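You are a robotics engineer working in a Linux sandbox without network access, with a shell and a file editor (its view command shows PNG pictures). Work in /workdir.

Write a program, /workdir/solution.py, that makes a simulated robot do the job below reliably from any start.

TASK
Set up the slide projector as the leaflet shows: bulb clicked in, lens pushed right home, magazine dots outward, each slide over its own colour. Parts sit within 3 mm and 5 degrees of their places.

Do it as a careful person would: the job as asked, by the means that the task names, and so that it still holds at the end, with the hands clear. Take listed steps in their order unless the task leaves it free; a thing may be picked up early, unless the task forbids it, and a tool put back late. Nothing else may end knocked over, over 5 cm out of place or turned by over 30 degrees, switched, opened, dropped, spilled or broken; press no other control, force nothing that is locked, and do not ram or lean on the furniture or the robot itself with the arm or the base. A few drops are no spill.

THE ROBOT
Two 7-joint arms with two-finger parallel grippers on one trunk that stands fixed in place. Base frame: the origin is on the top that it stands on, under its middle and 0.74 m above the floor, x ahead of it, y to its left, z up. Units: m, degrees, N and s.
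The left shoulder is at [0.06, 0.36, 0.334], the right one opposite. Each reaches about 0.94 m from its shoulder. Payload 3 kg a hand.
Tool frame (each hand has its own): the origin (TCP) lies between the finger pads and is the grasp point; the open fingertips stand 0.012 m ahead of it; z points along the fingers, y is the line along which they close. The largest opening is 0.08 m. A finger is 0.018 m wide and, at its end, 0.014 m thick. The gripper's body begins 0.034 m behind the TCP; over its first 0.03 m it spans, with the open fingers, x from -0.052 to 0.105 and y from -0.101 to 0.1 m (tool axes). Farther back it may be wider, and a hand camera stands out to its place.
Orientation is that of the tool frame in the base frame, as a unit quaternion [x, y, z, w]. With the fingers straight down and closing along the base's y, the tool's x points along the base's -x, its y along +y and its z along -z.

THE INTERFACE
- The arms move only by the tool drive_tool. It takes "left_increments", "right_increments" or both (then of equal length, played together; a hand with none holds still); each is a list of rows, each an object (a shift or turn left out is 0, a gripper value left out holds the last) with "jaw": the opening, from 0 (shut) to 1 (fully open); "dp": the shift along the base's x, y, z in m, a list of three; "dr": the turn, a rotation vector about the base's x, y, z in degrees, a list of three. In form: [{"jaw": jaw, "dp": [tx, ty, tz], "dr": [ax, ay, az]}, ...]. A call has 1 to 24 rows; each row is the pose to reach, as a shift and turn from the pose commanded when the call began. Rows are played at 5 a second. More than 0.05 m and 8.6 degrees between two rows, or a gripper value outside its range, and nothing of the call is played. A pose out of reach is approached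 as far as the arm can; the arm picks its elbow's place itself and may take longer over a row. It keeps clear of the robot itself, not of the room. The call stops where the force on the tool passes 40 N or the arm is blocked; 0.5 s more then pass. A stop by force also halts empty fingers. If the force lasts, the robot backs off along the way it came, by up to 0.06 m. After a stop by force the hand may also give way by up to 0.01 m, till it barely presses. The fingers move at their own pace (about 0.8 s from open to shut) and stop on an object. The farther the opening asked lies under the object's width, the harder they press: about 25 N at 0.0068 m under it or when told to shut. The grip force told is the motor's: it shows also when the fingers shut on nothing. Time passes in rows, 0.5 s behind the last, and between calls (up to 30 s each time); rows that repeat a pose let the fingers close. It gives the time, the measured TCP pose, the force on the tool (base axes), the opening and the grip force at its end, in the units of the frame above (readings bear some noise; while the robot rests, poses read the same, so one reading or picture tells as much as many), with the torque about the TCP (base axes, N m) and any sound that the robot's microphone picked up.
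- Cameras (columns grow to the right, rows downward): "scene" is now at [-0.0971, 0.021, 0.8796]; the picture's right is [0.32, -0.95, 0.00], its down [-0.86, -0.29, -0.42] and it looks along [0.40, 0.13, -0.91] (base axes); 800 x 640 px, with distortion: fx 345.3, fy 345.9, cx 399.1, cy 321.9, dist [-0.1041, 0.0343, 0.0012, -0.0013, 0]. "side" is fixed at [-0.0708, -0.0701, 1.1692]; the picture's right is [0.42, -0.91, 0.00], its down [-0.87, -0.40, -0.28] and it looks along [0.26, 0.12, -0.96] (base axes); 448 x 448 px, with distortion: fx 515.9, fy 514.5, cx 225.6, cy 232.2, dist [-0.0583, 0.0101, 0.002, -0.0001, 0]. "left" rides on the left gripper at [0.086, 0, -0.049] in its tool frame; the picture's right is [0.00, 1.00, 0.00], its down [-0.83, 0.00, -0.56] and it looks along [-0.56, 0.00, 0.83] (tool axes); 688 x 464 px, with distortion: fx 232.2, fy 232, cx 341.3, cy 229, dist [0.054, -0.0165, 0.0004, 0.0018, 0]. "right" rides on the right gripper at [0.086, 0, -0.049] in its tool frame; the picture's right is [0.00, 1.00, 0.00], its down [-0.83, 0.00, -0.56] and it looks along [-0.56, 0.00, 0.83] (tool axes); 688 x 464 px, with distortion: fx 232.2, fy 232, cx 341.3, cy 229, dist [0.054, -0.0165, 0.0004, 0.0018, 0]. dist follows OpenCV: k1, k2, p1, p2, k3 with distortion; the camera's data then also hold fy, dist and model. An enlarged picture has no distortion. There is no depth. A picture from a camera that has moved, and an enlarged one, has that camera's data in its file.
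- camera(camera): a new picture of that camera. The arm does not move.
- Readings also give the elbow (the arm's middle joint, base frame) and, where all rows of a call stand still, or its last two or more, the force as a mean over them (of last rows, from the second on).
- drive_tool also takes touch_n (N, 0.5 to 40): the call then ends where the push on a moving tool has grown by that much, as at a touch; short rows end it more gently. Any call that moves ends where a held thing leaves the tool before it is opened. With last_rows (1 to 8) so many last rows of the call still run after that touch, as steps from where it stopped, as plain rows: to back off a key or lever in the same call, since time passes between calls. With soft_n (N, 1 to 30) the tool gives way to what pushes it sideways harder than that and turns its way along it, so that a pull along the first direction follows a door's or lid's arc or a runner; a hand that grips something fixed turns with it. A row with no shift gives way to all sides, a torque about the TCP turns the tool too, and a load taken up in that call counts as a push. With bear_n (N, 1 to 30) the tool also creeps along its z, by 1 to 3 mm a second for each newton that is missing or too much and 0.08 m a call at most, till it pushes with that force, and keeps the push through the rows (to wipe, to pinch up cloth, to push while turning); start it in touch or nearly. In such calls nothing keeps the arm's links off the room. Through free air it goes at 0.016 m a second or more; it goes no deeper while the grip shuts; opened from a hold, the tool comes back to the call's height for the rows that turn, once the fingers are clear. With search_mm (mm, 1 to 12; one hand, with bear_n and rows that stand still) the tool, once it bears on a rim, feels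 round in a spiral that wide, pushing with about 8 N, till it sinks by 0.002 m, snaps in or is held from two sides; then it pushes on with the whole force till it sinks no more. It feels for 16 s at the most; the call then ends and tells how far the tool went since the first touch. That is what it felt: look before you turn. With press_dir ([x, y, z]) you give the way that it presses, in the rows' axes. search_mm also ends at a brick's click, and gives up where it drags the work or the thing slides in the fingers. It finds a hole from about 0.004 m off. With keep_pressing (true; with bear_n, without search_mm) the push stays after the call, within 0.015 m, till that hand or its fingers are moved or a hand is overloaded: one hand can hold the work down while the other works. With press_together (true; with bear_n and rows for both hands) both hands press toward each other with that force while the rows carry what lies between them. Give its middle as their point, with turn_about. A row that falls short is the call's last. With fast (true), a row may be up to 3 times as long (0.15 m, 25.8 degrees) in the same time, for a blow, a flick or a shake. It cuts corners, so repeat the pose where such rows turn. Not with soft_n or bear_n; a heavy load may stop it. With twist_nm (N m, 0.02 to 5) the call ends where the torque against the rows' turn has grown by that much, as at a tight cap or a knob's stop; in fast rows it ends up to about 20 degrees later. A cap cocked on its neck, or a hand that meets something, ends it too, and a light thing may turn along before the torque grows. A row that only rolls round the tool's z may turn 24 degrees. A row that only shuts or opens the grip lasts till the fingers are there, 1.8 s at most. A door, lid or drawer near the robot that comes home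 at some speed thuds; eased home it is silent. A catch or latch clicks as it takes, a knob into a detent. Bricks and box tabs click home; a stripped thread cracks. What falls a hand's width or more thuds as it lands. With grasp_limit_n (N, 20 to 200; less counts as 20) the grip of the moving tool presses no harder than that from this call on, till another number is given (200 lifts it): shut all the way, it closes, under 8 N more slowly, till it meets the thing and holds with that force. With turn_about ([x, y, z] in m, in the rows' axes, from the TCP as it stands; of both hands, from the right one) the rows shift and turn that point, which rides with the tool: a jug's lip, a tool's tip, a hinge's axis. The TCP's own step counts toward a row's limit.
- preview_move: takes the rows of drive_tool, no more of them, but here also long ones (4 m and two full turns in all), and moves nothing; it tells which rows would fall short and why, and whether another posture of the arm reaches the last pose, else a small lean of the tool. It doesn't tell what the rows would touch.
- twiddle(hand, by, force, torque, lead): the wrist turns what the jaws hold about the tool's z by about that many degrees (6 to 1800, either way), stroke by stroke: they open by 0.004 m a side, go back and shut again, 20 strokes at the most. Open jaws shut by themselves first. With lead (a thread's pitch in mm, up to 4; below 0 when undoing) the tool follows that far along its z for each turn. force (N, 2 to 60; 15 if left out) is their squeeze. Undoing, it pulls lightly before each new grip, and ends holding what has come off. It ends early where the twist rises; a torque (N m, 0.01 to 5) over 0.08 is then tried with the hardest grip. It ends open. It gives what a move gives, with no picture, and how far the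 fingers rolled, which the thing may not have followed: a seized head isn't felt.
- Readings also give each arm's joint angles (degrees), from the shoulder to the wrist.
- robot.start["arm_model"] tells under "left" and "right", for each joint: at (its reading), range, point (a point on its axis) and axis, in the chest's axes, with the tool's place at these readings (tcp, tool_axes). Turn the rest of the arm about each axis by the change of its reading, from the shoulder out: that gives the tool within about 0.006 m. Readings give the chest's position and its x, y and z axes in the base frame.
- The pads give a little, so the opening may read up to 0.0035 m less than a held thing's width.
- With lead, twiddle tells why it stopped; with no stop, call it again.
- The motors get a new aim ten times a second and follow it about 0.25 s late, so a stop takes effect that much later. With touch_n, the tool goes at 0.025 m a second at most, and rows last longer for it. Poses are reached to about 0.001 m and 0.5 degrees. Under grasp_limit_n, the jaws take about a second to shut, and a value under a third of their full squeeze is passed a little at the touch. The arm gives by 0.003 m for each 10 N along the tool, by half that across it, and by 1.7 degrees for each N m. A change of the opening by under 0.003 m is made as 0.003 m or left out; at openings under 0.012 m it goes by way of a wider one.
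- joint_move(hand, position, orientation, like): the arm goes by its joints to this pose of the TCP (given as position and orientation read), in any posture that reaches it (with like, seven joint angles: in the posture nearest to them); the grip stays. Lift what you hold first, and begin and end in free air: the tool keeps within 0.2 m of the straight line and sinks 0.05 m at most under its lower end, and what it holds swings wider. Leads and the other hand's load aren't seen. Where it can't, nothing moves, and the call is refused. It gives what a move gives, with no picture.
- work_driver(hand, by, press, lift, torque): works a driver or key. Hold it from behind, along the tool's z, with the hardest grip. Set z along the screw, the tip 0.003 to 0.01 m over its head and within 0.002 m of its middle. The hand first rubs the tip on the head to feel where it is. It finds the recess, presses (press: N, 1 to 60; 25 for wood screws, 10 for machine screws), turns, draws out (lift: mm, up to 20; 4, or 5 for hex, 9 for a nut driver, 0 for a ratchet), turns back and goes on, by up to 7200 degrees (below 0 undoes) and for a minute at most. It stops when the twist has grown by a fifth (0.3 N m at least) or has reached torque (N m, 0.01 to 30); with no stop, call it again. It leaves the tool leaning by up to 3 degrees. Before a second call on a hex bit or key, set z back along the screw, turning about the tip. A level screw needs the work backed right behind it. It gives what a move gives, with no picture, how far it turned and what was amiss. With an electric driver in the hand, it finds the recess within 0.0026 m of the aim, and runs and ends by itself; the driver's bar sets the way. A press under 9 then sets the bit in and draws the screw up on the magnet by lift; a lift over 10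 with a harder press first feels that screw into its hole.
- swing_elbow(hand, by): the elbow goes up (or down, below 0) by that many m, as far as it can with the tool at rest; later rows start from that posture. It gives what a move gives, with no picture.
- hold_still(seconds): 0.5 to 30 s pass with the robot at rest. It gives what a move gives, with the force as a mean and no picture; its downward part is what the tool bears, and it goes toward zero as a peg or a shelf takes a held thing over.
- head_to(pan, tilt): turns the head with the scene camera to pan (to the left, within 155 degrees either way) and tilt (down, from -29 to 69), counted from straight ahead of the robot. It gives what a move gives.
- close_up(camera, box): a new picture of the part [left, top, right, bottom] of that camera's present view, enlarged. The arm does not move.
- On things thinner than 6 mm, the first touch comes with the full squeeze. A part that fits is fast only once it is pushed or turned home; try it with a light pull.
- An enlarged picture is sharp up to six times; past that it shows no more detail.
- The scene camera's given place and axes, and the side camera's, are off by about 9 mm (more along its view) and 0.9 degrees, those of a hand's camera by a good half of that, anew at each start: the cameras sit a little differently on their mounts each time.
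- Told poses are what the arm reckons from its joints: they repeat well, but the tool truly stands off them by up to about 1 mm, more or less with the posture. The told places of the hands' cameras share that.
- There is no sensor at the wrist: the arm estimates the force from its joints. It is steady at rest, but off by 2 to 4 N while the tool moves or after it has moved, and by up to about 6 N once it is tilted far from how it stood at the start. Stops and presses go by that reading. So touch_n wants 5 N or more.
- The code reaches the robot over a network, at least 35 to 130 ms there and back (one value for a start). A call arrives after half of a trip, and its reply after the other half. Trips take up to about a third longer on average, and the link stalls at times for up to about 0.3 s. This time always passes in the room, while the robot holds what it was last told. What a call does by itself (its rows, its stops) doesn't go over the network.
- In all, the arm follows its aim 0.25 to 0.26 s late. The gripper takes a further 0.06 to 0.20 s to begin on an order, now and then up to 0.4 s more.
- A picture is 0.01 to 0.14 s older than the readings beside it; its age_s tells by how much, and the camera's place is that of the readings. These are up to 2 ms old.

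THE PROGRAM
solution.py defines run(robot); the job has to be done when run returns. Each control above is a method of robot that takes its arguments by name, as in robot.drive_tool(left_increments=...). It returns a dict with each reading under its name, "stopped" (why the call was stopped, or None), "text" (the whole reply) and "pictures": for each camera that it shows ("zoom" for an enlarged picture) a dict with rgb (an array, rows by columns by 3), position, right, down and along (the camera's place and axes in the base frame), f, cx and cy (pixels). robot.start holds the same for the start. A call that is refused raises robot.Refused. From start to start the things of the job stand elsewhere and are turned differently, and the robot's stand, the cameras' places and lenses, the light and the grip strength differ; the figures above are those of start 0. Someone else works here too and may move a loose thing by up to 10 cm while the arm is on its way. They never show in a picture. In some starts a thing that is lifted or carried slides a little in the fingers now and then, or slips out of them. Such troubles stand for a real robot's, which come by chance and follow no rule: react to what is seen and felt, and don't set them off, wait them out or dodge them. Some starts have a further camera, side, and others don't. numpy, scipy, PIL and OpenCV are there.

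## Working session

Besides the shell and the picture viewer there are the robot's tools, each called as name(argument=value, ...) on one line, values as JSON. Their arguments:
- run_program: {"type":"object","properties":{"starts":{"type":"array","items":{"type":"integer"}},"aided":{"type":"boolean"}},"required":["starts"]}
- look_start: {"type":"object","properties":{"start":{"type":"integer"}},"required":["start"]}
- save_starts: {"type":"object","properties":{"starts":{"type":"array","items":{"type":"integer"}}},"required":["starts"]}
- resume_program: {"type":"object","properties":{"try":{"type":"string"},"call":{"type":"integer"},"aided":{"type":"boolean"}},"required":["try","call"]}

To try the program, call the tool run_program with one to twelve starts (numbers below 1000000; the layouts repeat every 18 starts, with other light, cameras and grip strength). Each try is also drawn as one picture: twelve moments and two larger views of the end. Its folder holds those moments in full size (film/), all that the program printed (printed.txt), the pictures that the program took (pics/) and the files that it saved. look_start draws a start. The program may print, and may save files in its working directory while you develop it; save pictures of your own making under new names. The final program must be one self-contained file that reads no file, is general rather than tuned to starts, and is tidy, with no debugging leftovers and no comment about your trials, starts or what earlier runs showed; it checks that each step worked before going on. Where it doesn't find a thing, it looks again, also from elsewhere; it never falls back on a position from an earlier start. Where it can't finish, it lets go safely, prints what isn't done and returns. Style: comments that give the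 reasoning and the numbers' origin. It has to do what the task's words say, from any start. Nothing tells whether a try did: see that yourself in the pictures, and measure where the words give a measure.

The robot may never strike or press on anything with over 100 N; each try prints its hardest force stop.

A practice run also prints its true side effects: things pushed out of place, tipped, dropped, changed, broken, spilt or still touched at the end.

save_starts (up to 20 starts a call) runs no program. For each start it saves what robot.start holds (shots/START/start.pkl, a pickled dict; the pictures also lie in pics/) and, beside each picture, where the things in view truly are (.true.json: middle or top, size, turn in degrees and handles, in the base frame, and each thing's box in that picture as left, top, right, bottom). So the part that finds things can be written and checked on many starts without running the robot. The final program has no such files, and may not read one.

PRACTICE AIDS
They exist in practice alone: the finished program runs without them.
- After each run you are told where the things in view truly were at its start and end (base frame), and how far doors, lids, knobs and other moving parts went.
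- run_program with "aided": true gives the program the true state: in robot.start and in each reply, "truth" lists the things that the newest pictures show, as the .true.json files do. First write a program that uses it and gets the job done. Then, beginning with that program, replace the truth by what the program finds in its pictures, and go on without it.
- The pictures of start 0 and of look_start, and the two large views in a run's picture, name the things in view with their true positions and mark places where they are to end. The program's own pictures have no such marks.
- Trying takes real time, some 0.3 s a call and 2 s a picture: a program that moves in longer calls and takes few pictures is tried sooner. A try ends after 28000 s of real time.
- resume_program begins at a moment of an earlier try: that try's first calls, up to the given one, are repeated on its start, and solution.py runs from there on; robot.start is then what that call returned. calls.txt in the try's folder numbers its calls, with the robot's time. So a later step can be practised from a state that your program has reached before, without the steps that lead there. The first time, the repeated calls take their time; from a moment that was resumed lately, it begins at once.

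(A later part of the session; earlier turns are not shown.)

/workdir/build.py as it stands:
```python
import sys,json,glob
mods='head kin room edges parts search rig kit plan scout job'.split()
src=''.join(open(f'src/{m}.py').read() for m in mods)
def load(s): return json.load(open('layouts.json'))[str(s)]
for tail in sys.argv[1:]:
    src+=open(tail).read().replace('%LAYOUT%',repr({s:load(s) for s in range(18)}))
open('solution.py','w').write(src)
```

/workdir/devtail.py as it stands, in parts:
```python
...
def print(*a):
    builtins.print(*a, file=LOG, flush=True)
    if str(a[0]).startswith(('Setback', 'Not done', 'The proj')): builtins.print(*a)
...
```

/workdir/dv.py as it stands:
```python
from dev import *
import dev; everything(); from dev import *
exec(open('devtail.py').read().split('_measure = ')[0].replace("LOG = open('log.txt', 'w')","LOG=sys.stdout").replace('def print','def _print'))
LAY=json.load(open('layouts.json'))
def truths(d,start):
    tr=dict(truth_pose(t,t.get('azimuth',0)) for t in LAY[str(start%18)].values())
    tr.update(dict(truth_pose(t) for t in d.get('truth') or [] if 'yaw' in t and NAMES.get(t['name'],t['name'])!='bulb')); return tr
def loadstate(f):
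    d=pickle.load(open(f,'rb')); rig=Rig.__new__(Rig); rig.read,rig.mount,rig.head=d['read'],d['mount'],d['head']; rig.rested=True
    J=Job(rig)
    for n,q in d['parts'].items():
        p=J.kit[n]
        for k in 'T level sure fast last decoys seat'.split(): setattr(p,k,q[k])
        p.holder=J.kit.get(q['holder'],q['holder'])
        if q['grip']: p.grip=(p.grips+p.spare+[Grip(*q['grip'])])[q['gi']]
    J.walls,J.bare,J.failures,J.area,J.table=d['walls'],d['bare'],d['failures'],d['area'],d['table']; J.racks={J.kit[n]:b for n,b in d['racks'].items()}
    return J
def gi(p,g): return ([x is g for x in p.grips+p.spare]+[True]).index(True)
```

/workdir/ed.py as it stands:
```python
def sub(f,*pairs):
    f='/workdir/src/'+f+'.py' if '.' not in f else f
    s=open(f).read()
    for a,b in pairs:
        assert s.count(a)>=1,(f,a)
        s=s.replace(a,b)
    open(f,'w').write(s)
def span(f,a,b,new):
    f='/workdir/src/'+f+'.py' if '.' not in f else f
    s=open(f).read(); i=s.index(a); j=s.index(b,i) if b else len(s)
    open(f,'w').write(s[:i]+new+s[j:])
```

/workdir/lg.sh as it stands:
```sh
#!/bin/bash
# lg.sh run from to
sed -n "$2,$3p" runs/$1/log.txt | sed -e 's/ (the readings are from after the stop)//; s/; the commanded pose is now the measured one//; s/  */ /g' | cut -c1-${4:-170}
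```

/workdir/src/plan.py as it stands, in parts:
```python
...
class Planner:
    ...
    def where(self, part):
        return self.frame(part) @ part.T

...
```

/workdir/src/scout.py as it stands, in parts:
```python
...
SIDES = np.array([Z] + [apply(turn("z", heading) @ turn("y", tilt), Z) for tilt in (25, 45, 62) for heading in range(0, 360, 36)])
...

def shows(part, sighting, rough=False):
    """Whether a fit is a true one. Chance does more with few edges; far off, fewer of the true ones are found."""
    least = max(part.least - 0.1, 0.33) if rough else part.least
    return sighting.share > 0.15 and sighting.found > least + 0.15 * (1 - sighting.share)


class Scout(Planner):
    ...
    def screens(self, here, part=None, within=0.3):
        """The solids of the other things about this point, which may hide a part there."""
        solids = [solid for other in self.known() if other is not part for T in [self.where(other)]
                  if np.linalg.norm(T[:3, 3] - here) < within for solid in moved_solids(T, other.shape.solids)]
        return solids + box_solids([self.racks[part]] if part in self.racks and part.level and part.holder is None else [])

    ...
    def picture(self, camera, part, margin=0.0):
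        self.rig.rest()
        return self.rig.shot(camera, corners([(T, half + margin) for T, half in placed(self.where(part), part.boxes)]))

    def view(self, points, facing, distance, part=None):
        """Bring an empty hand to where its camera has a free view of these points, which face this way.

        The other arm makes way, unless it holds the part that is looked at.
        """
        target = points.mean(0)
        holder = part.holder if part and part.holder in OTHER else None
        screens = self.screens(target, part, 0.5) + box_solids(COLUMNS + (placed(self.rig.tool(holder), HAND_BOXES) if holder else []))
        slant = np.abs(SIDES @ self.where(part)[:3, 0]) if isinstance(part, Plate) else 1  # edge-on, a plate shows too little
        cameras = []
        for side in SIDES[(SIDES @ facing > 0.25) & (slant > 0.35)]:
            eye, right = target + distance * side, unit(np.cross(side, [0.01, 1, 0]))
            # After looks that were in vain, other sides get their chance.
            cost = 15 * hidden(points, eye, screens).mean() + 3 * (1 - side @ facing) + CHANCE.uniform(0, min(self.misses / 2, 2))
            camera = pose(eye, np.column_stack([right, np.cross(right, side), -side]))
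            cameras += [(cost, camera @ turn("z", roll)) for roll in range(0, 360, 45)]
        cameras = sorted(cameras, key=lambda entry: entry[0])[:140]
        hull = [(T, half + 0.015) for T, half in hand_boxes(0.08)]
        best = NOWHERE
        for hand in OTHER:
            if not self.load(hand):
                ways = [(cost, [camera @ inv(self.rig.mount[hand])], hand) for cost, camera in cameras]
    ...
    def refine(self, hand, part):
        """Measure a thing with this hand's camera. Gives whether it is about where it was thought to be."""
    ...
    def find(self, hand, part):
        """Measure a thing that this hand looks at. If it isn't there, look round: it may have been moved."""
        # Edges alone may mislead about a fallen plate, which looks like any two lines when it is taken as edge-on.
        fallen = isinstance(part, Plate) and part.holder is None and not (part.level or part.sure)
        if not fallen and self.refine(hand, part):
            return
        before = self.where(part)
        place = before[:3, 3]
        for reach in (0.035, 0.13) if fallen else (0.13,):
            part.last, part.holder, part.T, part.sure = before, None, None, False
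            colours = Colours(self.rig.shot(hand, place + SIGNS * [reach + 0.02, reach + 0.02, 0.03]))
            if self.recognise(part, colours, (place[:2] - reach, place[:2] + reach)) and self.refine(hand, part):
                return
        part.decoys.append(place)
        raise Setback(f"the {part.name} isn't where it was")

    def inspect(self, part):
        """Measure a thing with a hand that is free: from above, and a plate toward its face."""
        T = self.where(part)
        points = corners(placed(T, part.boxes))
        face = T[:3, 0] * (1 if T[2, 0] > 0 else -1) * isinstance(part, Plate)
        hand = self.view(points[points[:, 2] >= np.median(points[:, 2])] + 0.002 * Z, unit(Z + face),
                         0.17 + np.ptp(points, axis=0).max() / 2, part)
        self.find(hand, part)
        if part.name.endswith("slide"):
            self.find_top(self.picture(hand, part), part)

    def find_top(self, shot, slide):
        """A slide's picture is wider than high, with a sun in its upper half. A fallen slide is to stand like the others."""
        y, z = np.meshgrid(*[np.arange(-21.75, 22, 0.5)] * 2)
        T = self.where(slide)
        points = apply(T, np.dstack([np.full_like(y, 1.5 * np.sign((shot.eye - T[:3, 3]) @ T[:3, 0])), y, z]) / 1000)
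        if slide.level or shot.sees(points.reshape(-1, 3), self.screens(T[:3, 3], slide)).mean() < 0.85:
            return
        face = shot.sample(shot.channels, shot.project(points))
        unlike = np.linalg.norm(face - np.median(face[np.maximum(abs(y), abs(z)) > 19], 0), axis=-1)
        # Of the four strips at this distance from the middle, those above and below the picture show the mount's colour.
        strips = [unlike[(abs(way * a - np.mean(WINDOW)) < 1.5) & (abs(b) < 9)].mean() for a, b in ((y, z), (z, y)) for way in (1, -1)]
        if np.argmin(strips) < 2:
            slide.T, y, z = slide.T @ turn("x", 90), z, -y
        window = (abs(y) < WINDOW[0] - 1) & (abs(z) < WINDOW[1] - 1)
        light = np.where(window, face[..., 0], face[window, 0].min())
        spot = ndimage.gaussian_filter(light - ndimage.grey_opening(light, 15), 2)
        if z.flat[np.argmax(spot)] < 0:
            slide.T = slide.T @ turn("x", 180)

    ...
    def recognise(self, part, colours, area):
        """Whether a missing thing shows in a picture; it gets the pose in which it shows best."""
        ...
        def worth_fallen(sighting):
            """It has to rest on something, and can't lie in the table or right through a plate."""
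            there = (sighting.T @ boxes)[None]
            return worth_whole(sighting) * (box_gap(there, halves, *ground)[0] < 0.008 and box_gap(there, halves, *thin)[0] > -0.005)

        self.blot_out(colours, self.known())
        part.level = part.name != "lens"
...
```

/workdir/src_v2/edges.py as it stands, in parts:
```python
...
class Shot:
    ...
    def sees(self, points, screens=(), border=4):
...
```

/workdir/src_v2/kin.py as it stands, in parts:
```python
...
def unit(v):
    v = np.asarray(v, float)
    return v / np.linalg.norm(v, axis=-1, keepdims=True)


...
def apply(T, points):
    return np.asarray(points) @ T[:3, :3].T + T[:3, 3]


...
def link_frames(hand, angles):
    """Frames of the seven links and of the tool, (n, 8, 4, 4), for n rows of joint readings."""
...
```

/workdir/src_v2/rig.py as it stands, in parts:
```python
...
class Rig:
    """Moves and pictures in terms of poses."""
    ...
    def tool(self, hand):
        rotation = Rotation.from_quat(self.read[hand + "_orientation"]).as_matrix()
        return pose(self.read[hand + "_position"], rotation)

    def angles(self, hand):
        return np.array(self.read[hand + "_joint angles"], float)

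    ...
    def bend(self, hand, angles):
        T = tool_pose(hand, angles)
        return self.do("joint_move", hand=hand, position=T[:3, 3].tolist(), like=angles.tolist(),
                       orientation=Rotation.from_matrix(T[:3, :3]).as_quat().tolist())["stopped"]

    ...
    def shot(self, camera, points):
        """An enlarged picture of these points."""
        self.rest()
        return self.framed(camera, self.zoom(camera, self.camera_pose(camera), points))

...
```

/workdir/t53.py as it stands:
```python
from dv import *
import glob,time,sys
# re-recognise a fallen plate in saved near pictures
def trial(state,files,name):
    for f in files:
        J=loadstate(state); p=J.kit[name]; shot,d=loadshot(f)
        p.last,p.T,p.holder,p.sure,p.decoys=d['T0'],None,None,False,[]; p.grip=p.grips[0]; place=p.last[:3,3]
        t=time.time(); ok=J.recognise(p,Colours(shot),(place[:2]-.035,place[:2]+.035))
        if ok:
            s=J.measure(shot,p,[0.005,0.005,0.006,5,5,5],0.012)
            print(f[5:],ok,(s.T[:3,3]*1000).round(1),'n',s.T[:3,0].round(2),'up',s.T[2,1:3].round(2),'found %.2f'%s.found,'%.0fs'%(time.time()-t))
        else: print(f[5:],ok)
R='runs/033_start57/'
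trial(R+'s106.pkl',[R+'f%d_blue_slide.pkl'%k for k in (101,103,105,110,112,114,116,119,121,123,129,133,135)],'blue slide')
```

View /workdir/v/a.png

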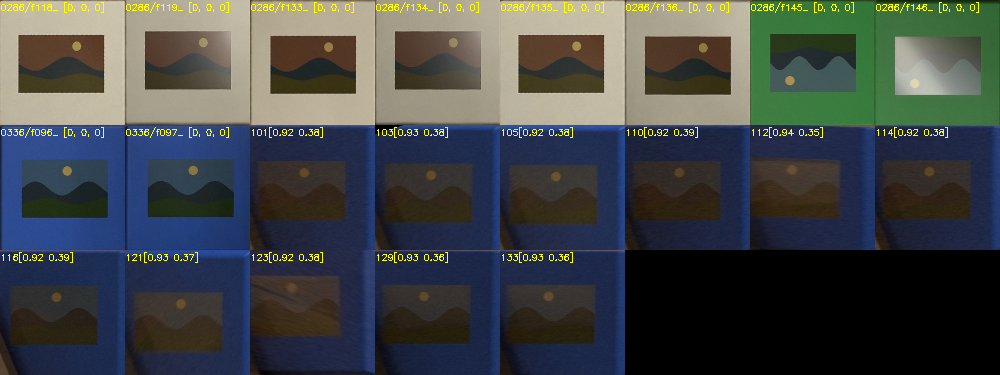

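```bash
cd /workdir && cat > e4.py <<'E'
from ed import *
sub('scout',("""        light = np.where(window, face[..., 0], face[window, 0].min())
        spot = ndimage.gaussian_filter(light - ndimage.grey_opening(light, 15), 2)
        if z.flat[np.argmax(spot)] < 0:
""","""        # The sun, 4 mm across, is the one spot that is brighter and warmer than all that lies round it.
        light = ndimage.gaussian_filter(face @ [1, 0.5, 0], 1)
        ring = abs(np.hypot(*np.mgrid[-7:8, -7:8]) - 6.5) < 0.5
        spot = light - ndimage.maximum_filter(np.where(window, light, light.min()), footprint=ring)
        if z[window][np.argmax(spot[window])] < 0:
"""))
E
python3 e4.py && python3 build.py devtail.py && OMP_NUM_THREADS=1 python3 t54.py; python3 - <<'E'
import cv2
im=cv2.imread('/workdir/start0/pics/000_scene.png'); print(im.shape)
E
ls shots/0/ shots/0/pics 2>/dev/null | head -20; python3 -c "
import json;d=json.load(open('/workdir/shots/0/pics/000_scene.true.json'));
d=d if isinstance(d,list) else d.get('things',d)
for t in d:
    if 'slide' in t['name'] and 'red' in t['name'] or 'cover' in t['name']: print(t)"
```

```text
(640, 800, 3)
shots/0/:
pics
start.pkl

shots/0/pics:
000_left.json
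000_left.png
000_left.true.json
000_right.json
000_right.png
000_right.true.json
000_scene.json
000_scene.png
000_scene.true.json
000_side.json
000_side.png
000_side.true.json
{'name': 'lamp house cover', 'centre': [0.343, 0.424, 0.048], 'size': [0.124, 0.08, 0.096], 'yaw': -12.0, 'tilt': 0, 'foot_top_z': [0.0, 0.096], 'box': [289, 245, 342, 303]}
{'name': 'red slide', 'centre': [0.189, -0.155, 0.029], 'size': [0.003, 0.05, 0.05], 'yaw': -62.0, 'tilt': 0, 'foot_top_z': [0.004, 0.054], 'box': [496, 374, 507, 397]}
```

View /workdir/v/a.png

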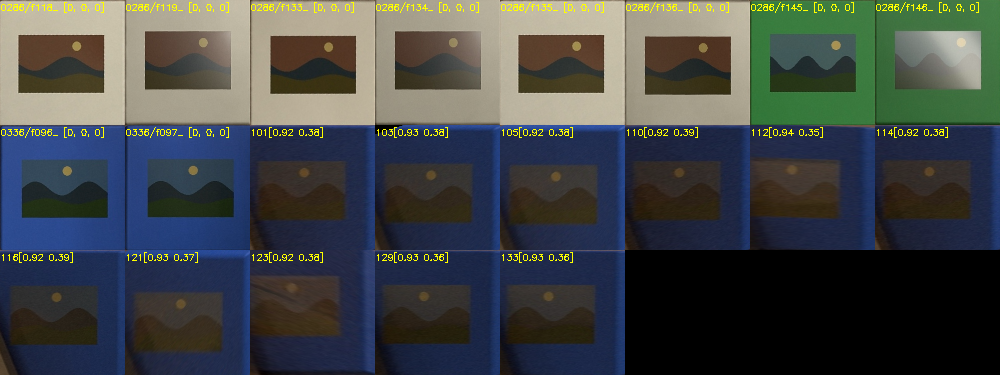

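```bash
cd /workdir && cat > e5.py <<'E'
from ed import *
sub('scout',("""            if self.recognise(part, colours, (place[:2] - reach, place[:2] + reach)) and self.refine(hand, part):
                return
""","""            if self.recognise(part, colours, (place[:2] - reach, place[:2] + reach)):
                if part.name.endswith("slide") and not part.level:
                    self.find_top(colours.shot, part)
                if self.refine(hand, part):
                    return
"""),
("""        self.find(hand, part)
        if part.name.endswith("slide"):
            self.find_top(self.picture(hand, part), part)
""","""        self.find(hand, part)
"""),
("""        points = apply(T, np.dstack([np.full_like(y, 1.5 * np.sign((shot.eye - T[:3, 3]) @ T[:3, 0])), y, z]) / 1000)
        if slide.level or shot.sees(points.reshape(-1, 3), self.screens(T[:3, 3], slide)).mean() < 0.85:
""","""        points = apply(T, np.dstack([np.full_like(y, 1.5 * np.sign(facing(shot, T))), y, z]) / 1000)
        if abs(facing(shot, T)) < 0.2 or shot.sees(points.reshape(-1, 3), self.screens(T[:3, 3], slide)).mean() < 0.85:
"""),
("""def shows(part,""","""def facing(shot, T):
    \"\"\"From -1 to 1, how squarely a picture shows the front of a plate at T.\"\"\"
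    return unit(shot.eye - T[:3, 3]) @ T[:3, 0]


def shows(part,"""),
("""        # Edges alone may mislead about a fallen plate, which looks like any two lines when it is taken as edge-on.
""","""        # A fallen plate may be turned any way, which its colours tell better than its edges.
"""),
("""            there = (sighting.T @ boxes)[None]
            return worth_whole""","""            there = (sighting.T @ boxes)[None]
            if isinstance(part, Plate) and abs(facing(colours.shot, sighting.T)) < 0.15:
                return 0.0  # any two lines would pass for a plate that is seen edge-on
            return worth_whole"""),
("""    def view(self, points, facing, distance, part=None):
        \"\"\"Bring an empty hand to where its camera has a free view of these points, which face this way.""",
"""    def view(self, points, normal, distance, part=None):
        \"\"\"Bring an empty hand to where its camera has a free view of these points, which face along the normal."""),
("(SIDES @ facing > 0.25)","(SIDES @ normal > 0.25)"),("(1 - side @ facing)","(1 - side @ normal)"))
E
python3 e5.py && python3 build.py devtail.py && OMP_NUM_THREADS=1 python3 t53.py | tail -4
```

```text
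033_start57/f123_blue_slide.pkl True [ 180.3 -214.7   36.5] n [-0.35 -0.93  0.07] up [-0.36  0.93] found 0.84 4s
033_start57/f129_blue_slide.pkl True [ 180.2 -214.1   36.1] n [-0.35 -0.93  0.07] up [-0.93 -0.37] found 0.85 4s
033_start57/f133_blue_slide.pkl True [ 180.2 -214.1   36.2] n [-0.36 -0.93  0.07] up [ 0.37 -0.93] found 0.60 5s
033_start57/f135_blue_slide.pkl True [ 185.5 -215.6   30.8] n [-0.37 -0.93  0.02] up [0.01 1.  ] found 0.82 4s
```

run_program(starts=[54,57,109,130,149,170], aided=true)

```text
start 54: the program ran to its end; ended at 678 s after 466 calls; force stops 0; side effects: none; picture: runs/034_start54/film.png
truly, at the start (base frame, m): slide projector middle [0.215, 0.152, 0.059], turned -6.0 degrees; condenser lens middle [0.21, 0.4, 0.03], turned -82.0 degrees; heat filter middle [0.216, 0.356, 0.03], turned -82.0 degrees; lamp house cover middle [0.343, 0.424, 0.048], turned -12.0 degrees; projection lens middle [0.347, -0.053, 0.028], turned -145.0 degrees; slide magazine middle [0.382, -0.212, 0.014], turned 105.0 degrees; red slide middle [0.189, -0.155, 0.029], turned -62.0 degrees; white slide middle [0.138, -0.06, 0.029], turned -62.0 degrees; blue slide middle [0.206, -0.187, 0.029], turned -62.0 degrees; yellow slide middle [0.155, -0.092, 0.029], turned -62.0 degrees; green slide middle [0.172, -0.124, 0.029], turned -62.0 degrees; projector bulb middle [0.315, 0.535, 0.014], turned 85.0 degrees; lamp block middle [0.21, 0.495, 0.01], turned -90.0 degrees; glass rack middle [0.213, 0.378, 0.01], turned -82.0 degrees
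truly, at the end (base frame, m): slide projector middle [0.215, 0.152, 0.059], turned -6.0 degrees; condenser lens middle [0.166, 0.199, 0.084], turned 173.0 degrees; heat filter middle [0.201, 0.196, 0.084], turned -6.0 degrees; lamp house cover middle [0.166, 0.201, 0.098], turned 174.0 degrees; projection lens middle [0.294, 0.186, 0.083], turned -6.0 degrees; slide magazine middle [0.209, 0.099, 0.064], turned -6.0 degrees; red slide middle [0.165, 0.104, 0.079], turned -6.0 degrees; white slide middle [0.187, 0.101, 0.079], turned -6.0 degrees; blue slide middle [0.208, 0.098, 0.079], turned -6.0 degrees; yellow slide middle [0.231, 0.097, 0.079], turned -6.0 degrees; green slide middle [0.253, 0.094, 0.079], turned -6.0 degrees; projector bulb middle [0.127, 0.204, 0.088], turned -56.0 degrees; lamp block middle [0.21, 0.495, 0.01], turned -90.0 degrees
The projector is set up.

start 57: the program ran to its end; ended at 663 s after 462 calls; force stops 0; side effects: none; picture: runs/034_start57/film.png
truly, at the start (base frame, m): slide projector middle [0.331, 0.11, 0.059], turned -107.0 degrees; condenser lens middle [0.188, 0.349, 0.03], turned -57.0 degrees; heat filter middle [0.211, 0.312, 0.03], turned -57.0 degrees; lamp house cover middle [0.44, 0.365, 0.048], turned 116.0 degrees; projection lens middle [0.363, -0.119, 0.028], turned 176.0 degrees; slide magazine middle [0.466, -0.329, 0.014], turned 71.0 degrees; red slide middle [0.209, -0.178, 0.029], turned -120.0 degrees; white slide middle [0.263, -0.084, 0.029], turned -120.0 degrees; blue slide middle [0.191, -0.209, 0.029], turned -120.0 degrees; yellow slide middle [0.245, -0.115, 0.029], turned -120.0 degrees; green slide middle [0.227, -0.147, 0.029], turned -120.0 degrees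; projector bulb middle [0.336, 0.467, 0.014], turned -13.0 degrees; leaflet middle [0.641, 0.078, 0.133], turned -94.0 degrees
truly, at the end (base frame, m): slide projector middle [0.331, 0.11, 0.059], turned -107.0 degrees; condenser lens middle [0.388, 0.149, 0.084], turned -107.0 degrees; heat filter middle [0.377, 0.115, 0.084], turned -107.0 degrees; lamp house cover middle [0.387, 0.151, 0.098], turned 73.0 degrees; projection lens middle [0.349, 0.026, 0.083], turned -108.0 degrees; slide magazine middle [0.279, 0.126, 0.064], turned -107.0 degrees; red slide middle [0.293, 0.168, 0.079], turned -108.0 degrees; white slide middle [0.287, 0.147, 0.079], turned -108.0 degrees; blue slide middle [0.279, 0.126, 0.079], turned -108.0 degrees; yellow slide middle [0.274, 0.105, 0.079], turned -108.0 degrees; green slide middle [0.267, 0.084, 0.079], turned -107.0 degrees; projector bulb middle [0.399, 0.187, 0.088], turned 82.0 degrees; lamp block middle [0.271, 0.46, 0.01], turned -121.0 degrees
Setback: the right arm didn't get there: stopped (right hand): the held thing left the tool; the commanded pose is now the measured one.
The projector is set up.

start 109: the program ran to its end; ended at 670 s after 463 calls; force stops 0; side effects: none; picture: runs/034_start109/film.png
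truly, at the start (base frame, m): slide projector middle [0.288, 0.007, 0.059], turned -74.0 degrees; condenser lens middle [0.256, 0.244, 0.03], turned -93.0 degrees; heat filter middle [0.254, 0.2, 0.03], turned -93.0 degrees; lamp house cover middle [0.367, 0.328, 0.048], turned -89.0 degrees; projection lens middle [0.356, -0.192, 0.023], turned 94.0 degrees; slide magazine middle [0.385, -0.448, 0.014], turned 116.0 degrees; red slide middle [0.262, -0.344, 0.029], turned -71.0 degrees; white slide middle [0.226, -0.242, 0.029], turned -71.0 degrees; blue slide middle [0.274, -0.378, 0.029], turned -71.0 degrees; yellow slide middle [0.238, -0.276, 0.029], turned -71.0 degrees; green slide middle [0.25, -0.31, 0.029], turned -71.0 degrees; projector bulb middle [0.176, 0.28, 0.014], turned 34.0 degrees; leaflet middle [0.588, -0.028, 0.133], turned -88.0 degrees; lens cradle middle [0.425, -0.225, 0.008], turned -90.0 degrees; slide rack middle [0.25, -0.31, 0.009], turned -71.0 degrees; glass rack middle [0.255, 0.222, 0.01], turned -93.0 degrees
truly, at the end (base frame, m): slide projector middle [0.288, 0.007, 0.059], turned -74.0 degrees; condenser lens middle [0.314, 0.07, 0.084], turned -74.0 degrees; heat filter middle [0.324, 0.035, 0.084], turned -74.0 degrees; lamp house cover middle [0.314, 0.07, 0.098], turned -74.0 degrees; projection lens middle [0.349, -0.054, 0.083], turned -74.0 degrees; slide magazine middle [0.237, -0.008, 0.064], turned -74.0 degrees; red slide middle [0.225, 0.035, 0.079], turned -74.0 degrees; white slide middle [0.23, 0.013, 0.079], turned -74.0 degrees; blue slide middle [0.237, -0.007, 0.079], turned -74.0 degrees; yellow slide middle [0.244, -0.028, 0.079], turned -74.0 degrees; green slide middle [0.249, -0.05, 0.079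], turned -74.0 degrees; projector bulb middle [0.303, 0.108, 0.088], turned 61.0 degrees
Setback: the left arm would come too near the robot.
The projector is set up.

start 130: the program ran to its end; ended at 762 s after 516 calls; force stops 0; side effects: none; picture: runs/034_start130/film.png
truly, at the start (base frame, m): slide projector middle [0.2, 0.019, 0.059], turned 10.0 degrees; condenser lens middle [0.218, 0.247, 0.03], turned -104.0 degrees; heat filter middle [0.207, 0.204, 0.03], turned -104.0 degrees; lamp house cover middle [0.321, 0.271, 0.048], turned -89.0 degrees; projection lens middle [0.333, -0.193, 0.03], turned -79.0 degrees; slide magazine middle [0.459, -0.253, 0.014], turned -12.0 degrees; red slide middle [0.241, -0.255, 0.029], turned -73.0 degrees; white slide middle [0.209, -0.152, 0.029], turned -73.0 degrees; blue slide middle [0.251, -0.289, 0.029], turned -73.0 degrees; yellow slide middle [0.22, -0.186, 0.029], turned -73.0 degrees; green slide middle [0.23, -0.22, 0.029], turned -73.0 degrees; projector bulb middle [0.332, 0.445, 0.014], turned 127.0 degrees; leaflet middle [0.519, 0.062, 0.133], turned -90.0 degrees
truly, at the end (base frame, m): slide projector middle [0.2, 0.019, 0.059], turned 10.0 degrees; condenser lens middle [0.14, 0.051, 0.084], turned 10.0 degrees; heat filter middle [0.176, 0.058, 0.084], turned 10.0 degrees; lamp house cover middle [0.139, 0.051, 0.098], turned -170.0 degrees; projection lens middle [0.267, 0.073, 0.083], turned 10.0 degrees; slide magazine middle [0.21, -0.035, 0.064], turned 10.0 degrees; red slide middle [0.167, -0.042, 0.079], turned 10.0 degrees; white slide middle [0.188, -0.039, 0.079], turned 10.0 degrees; blue slide middle [0.209, -0.035, 0.079], turned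 10.0 degrees; yellow slide middle [0.232, -0.03, 0.079], turned 10.0 degrees; green slide middle [0.253, -0.027, 0.079], turned 10.0 degrees; projector bulb middle [0.101, 0.044, 0.088], turned 71.0 degrees
Setback: something is in the way of the fingers at the red slide.
The projector is set up.

start 149: the program ran to its end; ended at 651 s after 456 calls; force stops 0; side effects: none; picture: runs/034_start149/film.png
truly, at the start (base frame, m): slide projector middle [0.253, -0.03, 0.059], turned 4.0 degrees; condenser lens middle [0.205, 0.253, 0.03], turned -115.0 degrees; heat filter middle [0.186, 0.213, 0.03], turned -115.0 degrees; lamp house cover middle [0.393, 0.203, 0.048], turned -77.0 degrees; projection lens middle [0.518, -0.281, 0.023], turned 64.0 degrees; slide magazine middle [0.409, -0.422, 0.014], turned -63.0 degrees; red slide middle [0.268, -0.293, 0.029], turned -93.0 degrees; white slide middle [0.272, -0.186, 0.029], turned -93.0 degrees; blue slide middle [0.266, -0.329, 0.029], turned -93.0 degrees; yellow slide middle [0.271, -0.222, 0.029], turned -93.0 degrees; green slide middle [0.269, -0.257, 0.029], turned -93.0 degrees; projector bulb middle [0.39, 0.379, 0.014], turned 172.0 degrees; leaflet middle [0.627, 0.027, 0.133], turned -95.0 degrees; lens cradle middle [0.425, -0.225, 0.008], turned -90.0 degrees; slide rack middle [0.269, -0.257, 0.009], turned -93.0 degrees
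truly, at the end (base frame, m): slide projector middle [0.253, -0.03, 0.059], turned 4.0 degrees; condenser lens middle [0.196, 0.008, 0.084], turned 4.0 degrees; heat filter middle [0.232, 0.011, 0.084], turned 4.0 degrees; lamp house cover middle [0.196, 0.008, 0.098], turned 4.0 degrees; projection lens middle [0.325, 0.017, 0.083], turned 4.0 degrees; slide magazine middle [0.256, -0.084, 0.064], turned 4.0 degrees; red slide middle [0.213, -0.088, 0.079], turned 4.0 degrees; white slide middle [0.235, -0.086, 0.079], turned 4.0 degrees; blue slide middle [0.257, -0.085, 0.079], turned 4.0 degrees; yellow slide middle [0.278, -0.082, 0.079], turned 4.0 degrees; green slide middle [0.3, -0.081, 0.079], turned 4.0 degrees; projector bulb middle [0.157, 0.006, 0.088], turned -62.0 degrees
The projector is set up.

start 170: the program ran to its end; ended at 640 s after 450 calls; force stops 0; side effects: none; picture: runs/034_start170/film.png
truly, at the start (base frame, m): slide projector middle [0.287, 0.183, 0.059], turned -8.0 degrees; condenser lens middle [0.257, 0.405, 0.03], turned -57.0 degrees; heat filter middle [0.281, 0.368, 0.03], turned -57.0 degrees; lamp house cover middle [0.412, 0.446, 0.048], turned -62.0 degrees; projection lens middle [0.463, -0.007, 0.03], turned -93.0 degrees; slide magazine middle [0.387, -0.141, 0.014], turned 21.0 degrees; red slide middle [0.25, -0.096, 0.029], turned -62.0 degrees; white slide middle [0.199, -0.001, 0.029], turned -62.0 degrees; blue slide middle [0.267, -0.128, 0.029], turned -62.0 degrees; yellow slide middle [0.216, -0.032, 0.029], turned -62.0 degrees; green slide middle [0.233, -0.064, 0.029], turned -62.0 degrees; projector bulb middle [0.136, 0.537, 0.014], turned 153.0 degrees; leaflet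 middle [0.631, 0.257, 0.133], turned -92.0 degrees; lens cradle middle [0.463, -0.011, 0.008], turned -93.0 degrees; lamp block middle [0.26, 0.545, 0.01], turned -90.0 degrees; glass rack middle [0.269, 0.387, 0.01], turned -57.0 degrees
truly, at the end (base frame, m): slide projector middle [0.287, 0.183, 0.059], turned -8.0 degrees; condenser lens middle [0.24, 0.233, 0.084], turned -8.0 degrees; heat filter middle [0.275, 0.228, 0.084], turned -8.0 degrees; lamp house cover middle [0.239, 0.232, 0.098], turned -8.0 degrees; projection lens middle [0.367, 0.214, 0.083], turned -8.0 degrees; slide magazine middle [0.28, 0.129, 0.064], turned -8.0 degrees; red slide middle [0.236, 0.136, 0.079], turned -8.0 degrees; white slide middle [0.258, 0.133, 0.079], turned -8.0 degrees; blue slide middle [0.28, 0.13, 0.079], turned -8.0 degrees; yellow slide middle [0.301, 0.127, 0.079], turned -8.0 degrees; green slide middle [0.324, 0.123, 0.079], turned -8.0 degrees; projector bulb middle [0.201, 0.238, 0.088], turned -44.0 degrees; lamp block middle [0.26, 0.545, 0.01], turned -90.0 degrees; glass rack middle [0.269, 0.387, 0.01], turned -57.0 degrees
Setback: the right hand didn't get there: stopped in row 8 (right hand): the held thing left the tool; the commanded pose is now the measured one.
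The projector is set up.
```

```bash
cd /workdir && grep "TRULY" runs/034_*/log.txt | cut -c1-150; n=$(grep -n Setback runs/034_start130/log.txt | head -1 | cut -d: -f1); ./lg.sh 034_start130 $((n-8)) $((n+12)) 170 | grep -v "overview\|recover\|survey t"; diff <(cut -d' ' -f2- runs/033_start54/calls.txt | head -125 | cut -d' ' -f3) <(cut -d' ' -f2- runs/034_start54/calls.txt | head -125| cut -d' ' -f3) | head -5; ./lg.sh 034_start54 34 56 150
```

```text
runs/034_start57/log.txt:      ! TRULY MOVED lens cradle [-3. -7.  0.] between None 359.7 joint_move
 read_dots -> magazine red white blue yellow green
 plan_pick -> red slide 5.96 left grip w3 c0.0 visit 3.7 [ 70. 31. 4. 107. -3. 42. 92.]
== install red slide t 383 real 279
 plan_pick -> red slide 5.96 left grip w3 c0.0 visit 3.7 [ 70. 31. 4. 107. -3. 42. 92.]
 f057_red_slide refine found 0.92 share 0.60 moved [-4. -2.7 0.2] [-0. -0.1 0.1] vs truth [-0.2 0.1 0.1]
 f058_blue_slide refine found 0.92 share 0.60 moved [-3.7 -3. 0.1] [-0.1 -0.1 0.5] vs truth [ 0.5 -0.3 0.1]
 f059_green_slide refine found 0.92 share 0.60 moved [-3.4 -2.2 0.1] [ 0.1 -0. 0.3] vs truth [ 0.6 -0.3 -0. ]
 > drive_tool 405.9 left hand out of reach, approached as far as the arm can: row 6 (row 6: the arm would meet the robot's body; short by 0.005 m and 0.0 degrees)
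Setback: something is in the way of the fingers at the red slide.
 survey -> leaflet [522 66 0]; projector [199 18 0] d1; red slide [ 241 -255 29] d0; blue slide [ 251 -289 29] d1; yellow slide [ 224 -185 29] d4; green slide [ 231 -220 
 plan_pick -> red slide 6.16 left grip w3 c2.0 visit 2.9 [ 72. 32. 4. 106. -20. 45. -73.]
== install red slide t 418 real 299
 plan_pick -> red slide 6.16 left grip w3 c2.0 visit 2.9 [ 72. 32. 4. 106. -20. 45. -73.]
 f060_red_slide refine found 0.96 share 0.60 moved [-1. 0.1 -0.3] [ 0.1 0. -0. ] vs truth [-1.2 0.2 -0.2]
 grasp -> width 2.4
 put_in red slide visit 1.2 [ 52. -4. 23. 148. 1. 48. -5.] t 438 real 307
 f061_magazine check_home found 0.80 share 0.92 moved [0.6 0.3 0.4] [-0. 0. -0.] vs truth [-0.1 0. -0.2]
 f062_red_slide end True at -0.2 max 0.77 found 0.00 share 0.00 moved [0. 0. 0.] [0. 0. 0.] vs truth [ 0. -1.5 -1.1]
38d37
< joint_move
53a53
> close_up
63a64,65
 f013_projector check_home found 0.63 share 0.52 moved [-0.2 -0.3 -0.2] [-0. -0. 0.] vs truth [0.3 0.1 0.1]
 f014_bulb put_in found 0.62 share 0.94 moved [-0. -0.4 1.1] [-0.4 0. 0. ] vs truth [ 0.1 -0.9 0.4]
== install condenser t 120 real 114
 plan_pick -> condenser inf None None None
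 clear_way condenser t 120 real 114
 plan_pick -> condenser 13.9 left grip w10 c4.0 visit 1.3 [ -1. 30. -8. 133. 0. 89. -4.]
 plan_pick -> cover 2.48 left grip w14 c1.1 visit 1.4 [-26. -4. 21. 150. -9. 63. -12.]
 plan_pick -> cover 2.48 left grip w14 c1.1 visit 1.4 [-26. -4. 21. 150. -9. 63. -12.]
 f015_cover refine found 0.93 share 0.89 moved [ 0. -0.7 -0.5] [-0.4 0.1 0.3] vs truth [ 0.2 -0.2 -0.3]
 grasp -> width 13.9
 f016_cover check_hold found 0.92 share 0.65 moved [ 0.6 -0. 0.3] [ 0.1 -0. -0.1] vs truth [ 0.3 0. -0.3]
 set_down cover t 138 real 123
 > drive_tool 153.2 stopped in row 11 (left hand): TOUCH
 f017_cover refine found 0.91 share 0.88 moved [ 0.7 0.4 -0. ] [ 0. -0. 0.1] vs truth [ 0.7 0.4 -0. ]
 plan_pick -> condenser 15.4 left grip w10 c4.0 visit 1.9 [ -1. 30. -8. 133. 0. 89. -4.]
 f018_condenser refine found 0.79 share 0.80 moved [-0.6 -1. -0. ] [-0.1 0. 0.1] vs truth [ 0.2 -0. -0.2]
 f019_heat_filter refine found 0.87 share 0.63 moved [ 0.1 -0.6 0.3] [-0.2 0. -0.8] vs truth [0.3 0.4 0.2]
 grasp -> width 9.6
 put_in condenser visit 8.8 [ 59. 8. 18. 148. -19. 96. -5.] t 176 real 146
 > unlike [-16. -0. 16. -0. 0. -0. -1.]
 f020_projector check_home found 0.59 share 0.31 moved [-0.2 -0.2 0.3] [ 0. -0. -0.] vs truth [ 0.1 -0.1 0.3]
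 f021_condenser end True at -0.4 max 0.24 found 0.00 share 0.00 moved [0. 0. 0.] [0. 0. 0.] vs truth [ 0.3 0.1 -1. ]
 f022_projector check_home found 0.59 share 0.30 moved [0.3 0.2 0. ] [ 0. -0. -0.] vs truth [0.4 0.1 0.4]
```

```bash
cd /workdir && cat > solution.py <<'E'
def run(robot):
    r = robot.camera(camera="scene")
    print([(t['name'], t['centre']) for t in r.get('truth', []) if t['name'] == 'slide projector'])
E
```

```text
(no output)
```

resume_program(try="033_start54", call=113, aided=true)

```text
start 54: the program ran to its end; ended at 171 s after 1 calls; force stops 0; side effects: none; picture: runs/035_start54/film.png
truly, at the start (base frame, m): slide projector middle [0.215, 0.152, 0.059], turned -6.0 degrees; condenser lens middle [0.21, 0.4, 0.03], turned -82.0 degrees; heat filter middle [0.216, 0.356, 0.03], turned -82.0 degrees; lamp house cover middle [0.343, 0.424, 0.048], turned -12.0 degrees; projection lens middle [0.347, -0.053, 0.028], turned -145.0 degrees; slide magazine middle [0.382, -0.212, 0.014], turned 105.0 degrees; red slide middle [0.189, -0.155, 0.029], turned -62.0 degrees; white slide middle [0.138, -0.06, 0.029], turned -62.0 degrees; blue slide middle [0.206, -0.187, 0.029], turned -62.0 degrees; yellow slide middle [0.155, -0.092, 0.029], turned -62.0 degrees; green slide middle [0.172, -0.124, 0.029], turned -62.0 degrees; projector bulb middle [0.315, 0.535, 0.014], turned 85.0 degrees; lamp block middle [0.21, 0.495, 0.01], turned -90.0 degrees; glass rack middle [0.213, 0.378, 0.01], turned -82.0 degrees
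truly, at the end (base frame, m): slide projector middle [0.226, 0.16, 0.059], turned -7.0 degrees; condenser lens middle [0.21, 0.4, 0.03], turned -82.0 degrees; heat filter middle [0.216, 0.356, 0.03], turned -82.0 degrees; lamp house cover middle [0.539, -0.3, 0.048], turned 124.0 degrees; projection lens middle [0.347, -0.053, 0.028], turned -145.0 degrees; slide magazine middle [0.382, -0.212, 0.014], turned 105.0 degrees; red slide middle [0.189, -0.155, 0.029], turned -62.0 degrees; white slide middle [0.138, -0.06, 0.029], turned -62.0 degrees; blue slide middle [0.206, -0.187, 0.029], turned -62.0 degrees; yellow slide middle [0.155, -0.092, 0.029], turned -62.0 degrees; green slide middle [0.172, -0.124, 0.029], turned -62.0 degrees; projector bulb middle [0.139, 0.213, 0.088], turned -56.0 degrees; glass rack middle [0.213, 0.378, 0.01], turned -82.0 degrees; lamp block middle [0.21, 0.495, 0.01], turned -90.0 degrees
[('slide projector', [0.226, 0.16, 0.059])]
```

resume_program(try="033_start54", call=101, aided=true)

```text
start 54: the program ran to its end; ended at 156 s after 1 calls; force stops 0; side effects: none; picture: runs/036_start54/film.png
truly, at the start (base frame, m): slide projector middle [0.215, 0.152, 0.059], turned -6.0 degrees; condenser lens middle [0.21, 0.4, 0.03], turned -82.0 degrees; heat filter middle [0.216, 0.356, 0.03], turned -82.0 degrees; lamp house cover middle [0.343, 0.424, 0.048], turned -12.0 degrees; projection lens middle [0.347, -0.053, 0.028], turned -145.0 degrees; slide magazine middle [0.382, -0.212, 0.014], turned 105.0 degrees; red slide middle [0.189, -0.155, 0.029], turned -62.0 degrees; white slide middle [0.138, -0.06, 0.029], turned -62.0 degrees; blue slide middle [0.206, -0.187, 0.029],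 turned -62.0 degrees; yellow slide middle [0.155, -0.092, 0.029], turned -62.0 degrees; green slide middle [0.172, -0.124, 0.029], turned -62.0 degrees; projector bulb middle [0.315, 0.535, 0.014], turned 85.0 degrees; lamp block middle [0.21, 0.495, 0.01], turned -90.0 degrees; glass rack middle [0.213, 0.378, 0.01], turned -82.0 degrees
truly, at the end (base frame, m): slide projector middle [0.226, 0.16, 0.059], turned -7.0 degrees; condenser lens middle [0.21, 0.4, 0.03], turned -82.0 degrees; heat filter middle [0.216, 0.356, 0.03], turned -82.0 degrees; lamp house cover middle [0.539, -0.3, 0.048], turned 124.0 degrees; projection lens middle [0.347, -0.053, 0.028], turned -145.0 degrees; slide magazine middle [0.382, -0.212, 0.014], turned 105.0 degrees; red slide middle [0.189, -0.155, 0.029], turned -62.0 degrees; white slide middle [0.138, -0.06, 0.029], turned -62.0 degrees; blue slide middle [0.206, -0.187, 0.029], turned -62.0 degrees; yellow slide middle [0.155, -0.092, 0.029], turned -62.0 degrees; green slide middle [0.172, -0.124, 0.029], turned -62.0 degrees; projector bulb middle [0.139, 0.213, 0.088], turned -56.0 degrees; lens cradle middle [0.368, -0.039, 0.008], turned -63.0 degrees; leaflet middle [0.595, 0.054, 0.133], turned -89.0 degrees; slide rack middle [0.172, -0.124, 0.009], turned -62.0 degrees
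[('slide projector', [0.226, 0.16, 0.059])]
```

resume_program(try="033_start54", call=90, aided=true)

```text
start 54: the program ran to its end; ended at 137 s after 1 calls; force stops 0; side effects: projector cover is still touched; picture: runs/037_start54/film.png
truly, at the start (base frame, m): slide projector middle [0.215, 0.152, 0.059], turned -6.0 degrees; condenser lens middle [0.21, 0.4, 0.03], turned -82.0 degrees; heat filter middle [0.216, 0.356, 0.03], turned -82.0 degrees; lamp house cover middle [0.343, 0.424, 0.048], turned -12.0 degrees; projection lens middle [0.347, -0.053, 0.028], turned -145.0 degrees; slide magazine middle [0.382, -0.212, 0.014], turned 105.0 degrees; red slide middle [0.189, -0.155, 0.029], turned -62.0 degrees; white slide middle [0.138, -0.06, 0.029], turned -62.0 degrees; blue slide middle [0.206, -0.187, 0.029], turned -62.0 degrees; yellow slide middle [0.155, -0.092, 0.029], turned -62.0 degrees; green slide middle [0.172, -0.124, 0.029], turned -62.0 degrees; projector bulb middle [0.315, 0.535, 0.014], turned 85.0 degrees; lamp block middle [0.21, 0.495, 0.01], turned -90.0 degrees; glass rack middle [0.213, 0.378, 0.01], turned -82.0 degrees
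truly, at the end (base frame, m): slide projector middle [0.226, 0.16, 0.059], turned -7.0 degrees; condenser lens middle [0.21, 0.4, 0.03], turned -82.0 degrees; heat filter middle [0.216, 0.356, 0.03], turned -82.0 degrees; lamp house cover middle [0.343, 0.424, 0.108], turned -12.0 degrees; projection lens middle [0.347, -0.053, 0.028], turned -145.0 degrees; slide magazine middle [0.382, -0.212, 0.014], turned 105.0 degrees; red slide middle [0.189, -0.155, 0.029], turned -62.0 degrees; white slide middle [0.138, -0.06, 0.029], turned -62.0 degrees; blue slide middle [0.206, -0.187, 0.029], turned -62.0 degrees; yellow slide middle [0.155, -0.092, 0.029], turned -62.0 degrees; green slide middle [0.172, -0.124, 0.029], turned -62.0 degrees; projector bulb middle [0.139, 0.213, 0.088], turned -56.0 degrees; glass rack middle [0.213, 0.378, 0.01], turned -82.0 degrees; lamp block middle [0.21, 0.495, 0.01], turned -90.0 degrees; leaflet middle [0.595, 0.054, 0.133], turned -89.0 degrees
[('slide projector', [0.226, 0.16, 0.059])]
```

resume_program(try="033_start54", call=81)

```text
start 54: the program ran to its end; ended at 127 s after 1 calls; force stops 0; side effects: none; picture: runs/038_start54/film.png
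truly, at the start (base frame, m): slide projector middle [0.215, 0.152, 0.059], turned -6.0 degrees; condenser lens middle [0.21, 0.4, 0.03], turned -82.0 degrees; heat filter middle [0.216, 0.356, 0.03], turned -82.0 degrees; lamp house cover middle [0.343, 0.424, 0.048], turned -12.0 degrees; projection lens middle [0.347, -0.053, 0.028], turned -145.0 degrees; slide magazine middle [0.382, -0.212, 0.014], turned 105.0 degrees; red slide middle [0.189, -0.155, 0.029], turned -62.0 degrees; white slide middle [0.138, -0.06, 0.029], turned -62.0 degrees; blue slide middle [0.206, -0.187, 0.029], turned -62.0 degrees; yellow slide middle [0.155, -0.092, 0.029], turned -62.0 degrees; green slide middle [0.172, -0.124, 0.029], turned -62.0 degrees; projector bulb middle [0.315, 0.535, 0.014], turned 85.0 degrees; lamp block middle [0.21, 0.495, 0.01], turned -90.0 degrees; glass rack middle [0.213, 0.378, 0.01], turned -82.0 degrees
truly, at the end (base frame, m): slide projector middle [0.226, 0.16, 0.059], turned -7.0 degrees; condenser lens middle [0.21, 0.4, 0.03], turned -82.0 degrees; heat filter middle [0.216, 0.356, 0.03], turned -82.0 degrees; lamp house cover middle [0.343, 0.424, 0.048], turned -12.0 degrees; projection lens middle [0.347, -0.053, 0.028], turned -145.0 degrees; slide magazine middle [0.382, -0.212, 0.014], turned 105.0 degrees; red slide middle [0.189, -0.155, 0.029], turned -62.0 degrees; white slide middle [0.138, -0.06, 0.029], turned -62.0 degrees; blue slide middle [0.206, -0.187, 0.029], turned -62.0 degrees; yellow slide middle [0.155, -0.092, 0.029], turned -62.0 degrees; green slide middle [0.172, -0.124, 0.029], turned -62.0 degrees; projector bulb middle [0.139, 0.213, 0.088], turned -56.0 degrees; glass rack middle [0.213, 0.378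, 0.01], turned -82.0 degrees; lamp block middle [0.21, 0.495, 0.01], turned -90.0 degrees; leaflet middle [0.595, 0.054, 0.133], turned -89.0 degrees
[]
```

resume_program(try="033_start54", call=79)

```text
start 54: the program ran to its end; ended at 124 s after 1 calls; force stops 0; side effects: none; picture: runs/039_start54/film.png
truly, at the start (base frame, m): slide projector middle [0.215, 0.152, 0.059], turned -6.0 degrees; condenser lens middle [0.21, 0.4, 0.03], turned -82.0 degrees; heat filter middle [0.216, 0.356, 0.03], turned -82.0 degrees; lamp house cover middle [0.343, 0.424, 0.048], turned -12.0 degrees; projection lens middle [0.347, -0.053, 0.028], turned -145.0 degrees; slide magazine middle [0.382, -0.212, 0.014], turned 105.0 degrees; red slide middle [0.189, -0.155, 0.029], turned -62.0 degrees; white slide middle [0.138, -0.06, 0.029], turned -62.0 degrees; blue slide middle [0.206, -0.187, 0.029], turned -62.0 degrees; yellow slide middle [0.155, -0.092, 0.029], turned -62.0 degrees; green slide middle [0.172, -0.124, 0.029], turned -62.0 degrees; projector bulb middle [0.315, 0.535, 0.014], turned 85.0 degrees; lamp block middle [0.21, 0.495, 0.01], turned -90.0 degrees; glass rack middle [0.213, 0.378, 0.01], turned -82.0 degrees
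truly, at the end (base frame, m): slide projector middle [0.215, 0.152, 0.059], turned -6.0 degrees; condenser lens middle [0.21, 0.4, 0.03], turned -82.0 degrees; heat filter middle [0.216, 0.356, 0.03], turned -82.0 degrees; lamp house cover middle [0.343, 0.424, 0.048], turned -12.0 degrees; projection lens middle [0.347, -0.053, 0.028], turned -145.0 degrees; slide magazine middle [0.382, -0.212, 0.014], turned 105.0 degrees; red slide middle [0.189, -0.155, 0.029], turned -62.0 degrees; white slide middle [0.138, -0.06, 0.029], turned -62.0 degrees; blue slide middle [0.206, -0.187, 0.029], turned -62.0 degrees; yellow slide middle [0.155, -0.092, 0.029], turned -62.0 degrees; green slide middle [0.172, -0.124, 0.029], turned -62.0 degrees; projector bulb middle [0.127, 0.204, 0.088], turned -55.0 degrees; slide rack middle [0.172, -0.124, 0.009], turned -62.0 degrees; glass rack middle [0.213, 0.378, 0.01], turned -82.0 degrees; lens cradle middle [0.368, -0.039, 0.008], turned -63.0 degrees; lamp block middle [0.21, 0.495, 0.01], turned -90.0 degrees
[]
```

```bash
cd /workdir && awk '$2>118 && $2<131' runs/034_start54/calls.txt | tr '\n' ';'; cat > probe.py <<'E'


def run(robot):
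    rig = Rig.__new__(Rig); rig.robot, rig.read, rig.sounds, rig.rested = robot, dict(robot.start), [], False
    start = rig.angles('left'); goal = np.array([-25., -4, 20, 150, -9, 63, -12])
    builtins.print(start, rig.tool('left')[:3, 3], rig.read['time'])
    for k in (0.5, 1):
        rig.bend('left', start + k * (goal - start))
        builtins.print(rig.angles('left'), rig.tool('left')[:3, 3], rig.read['time'], rig.read['text'][-200:])
    builtins.print(link_frames('left', start + np.linspace(0, 1, 9)[:, None] * (goal - start))[:, 7, :3, 3].round(3).tolist())
E
python3 build.py devtail.py probe.py; sed -n 1,45p src/rig.py
```

```text
78 118.7 s drive_tool;79 119.8 s hold_still;80 119.9 s close_up;81 120.6 s close_up;82 123.0 s drive_tool;83 126.0 s joint_move;84 127.7 s joint_move;85 127.7 s preview_move;86 128.9 s hold_still;87 128.9 s close_up;88 130.1 s drive_tool;

# ---------------------------------------------------------------- the robot's controls
class Setback(Exception):
    """A step didn't work; the job looks at things anew and goes on from what it finds."""


class Rig:
    """Moves and pictures in terms of poses."""

    def __init__(self, robot):
        self.robot, self.read = robot, dict(robot.start)
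        self.lens = robot.start["pictures"]
        self.mount = {hand: inv(self.tool(hand)) @ told_pose(self.lens[hand]) for hand in OTHER}
        self.head, self.mount["scene"] = told_pose(self.lens["scene"]), np.eye(4)
        self.rested, self.head_aligned = True, False
        self.sounds = []

    def do(self, control, **arguments):
        try:
            reply = getattr(self.robot, control)(**arguments)
        except self.robot.Refused as refusal:
            raise Setback(f"{control} was refused: {refusal}")
        self.read.update(reply)
        self.sounds += re.findall(r"\w+", str(reply.get("heard", "")))
        self.rested = control == "hold_still" or (control == "close_up" and self.rested)
        return reply

    def tool(self, hand):
        rotation = Rotation.from_quat(self.read[hand + "_orientation"]).as_matrix()
        return pose(self.read[hand + "_position"], rotation)

    def angles(self, hand):
        return np.array(self.read[hand + "_joint angles"], float)

    def width(self, hand):
        return self.read[hand + "_width"]

    def rest(self):
        """Let the arms settle, so that readings and pictures belong together."""
        if not self.rested:
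            self.do("hold_still", seconds=0.6)

    def jaws(self, hand, width):
        self.do("drive_tool", **{hand + "_increments": [{"jaw": float(np.clip(width / 0.08, 0, 1))}] * 2})
```

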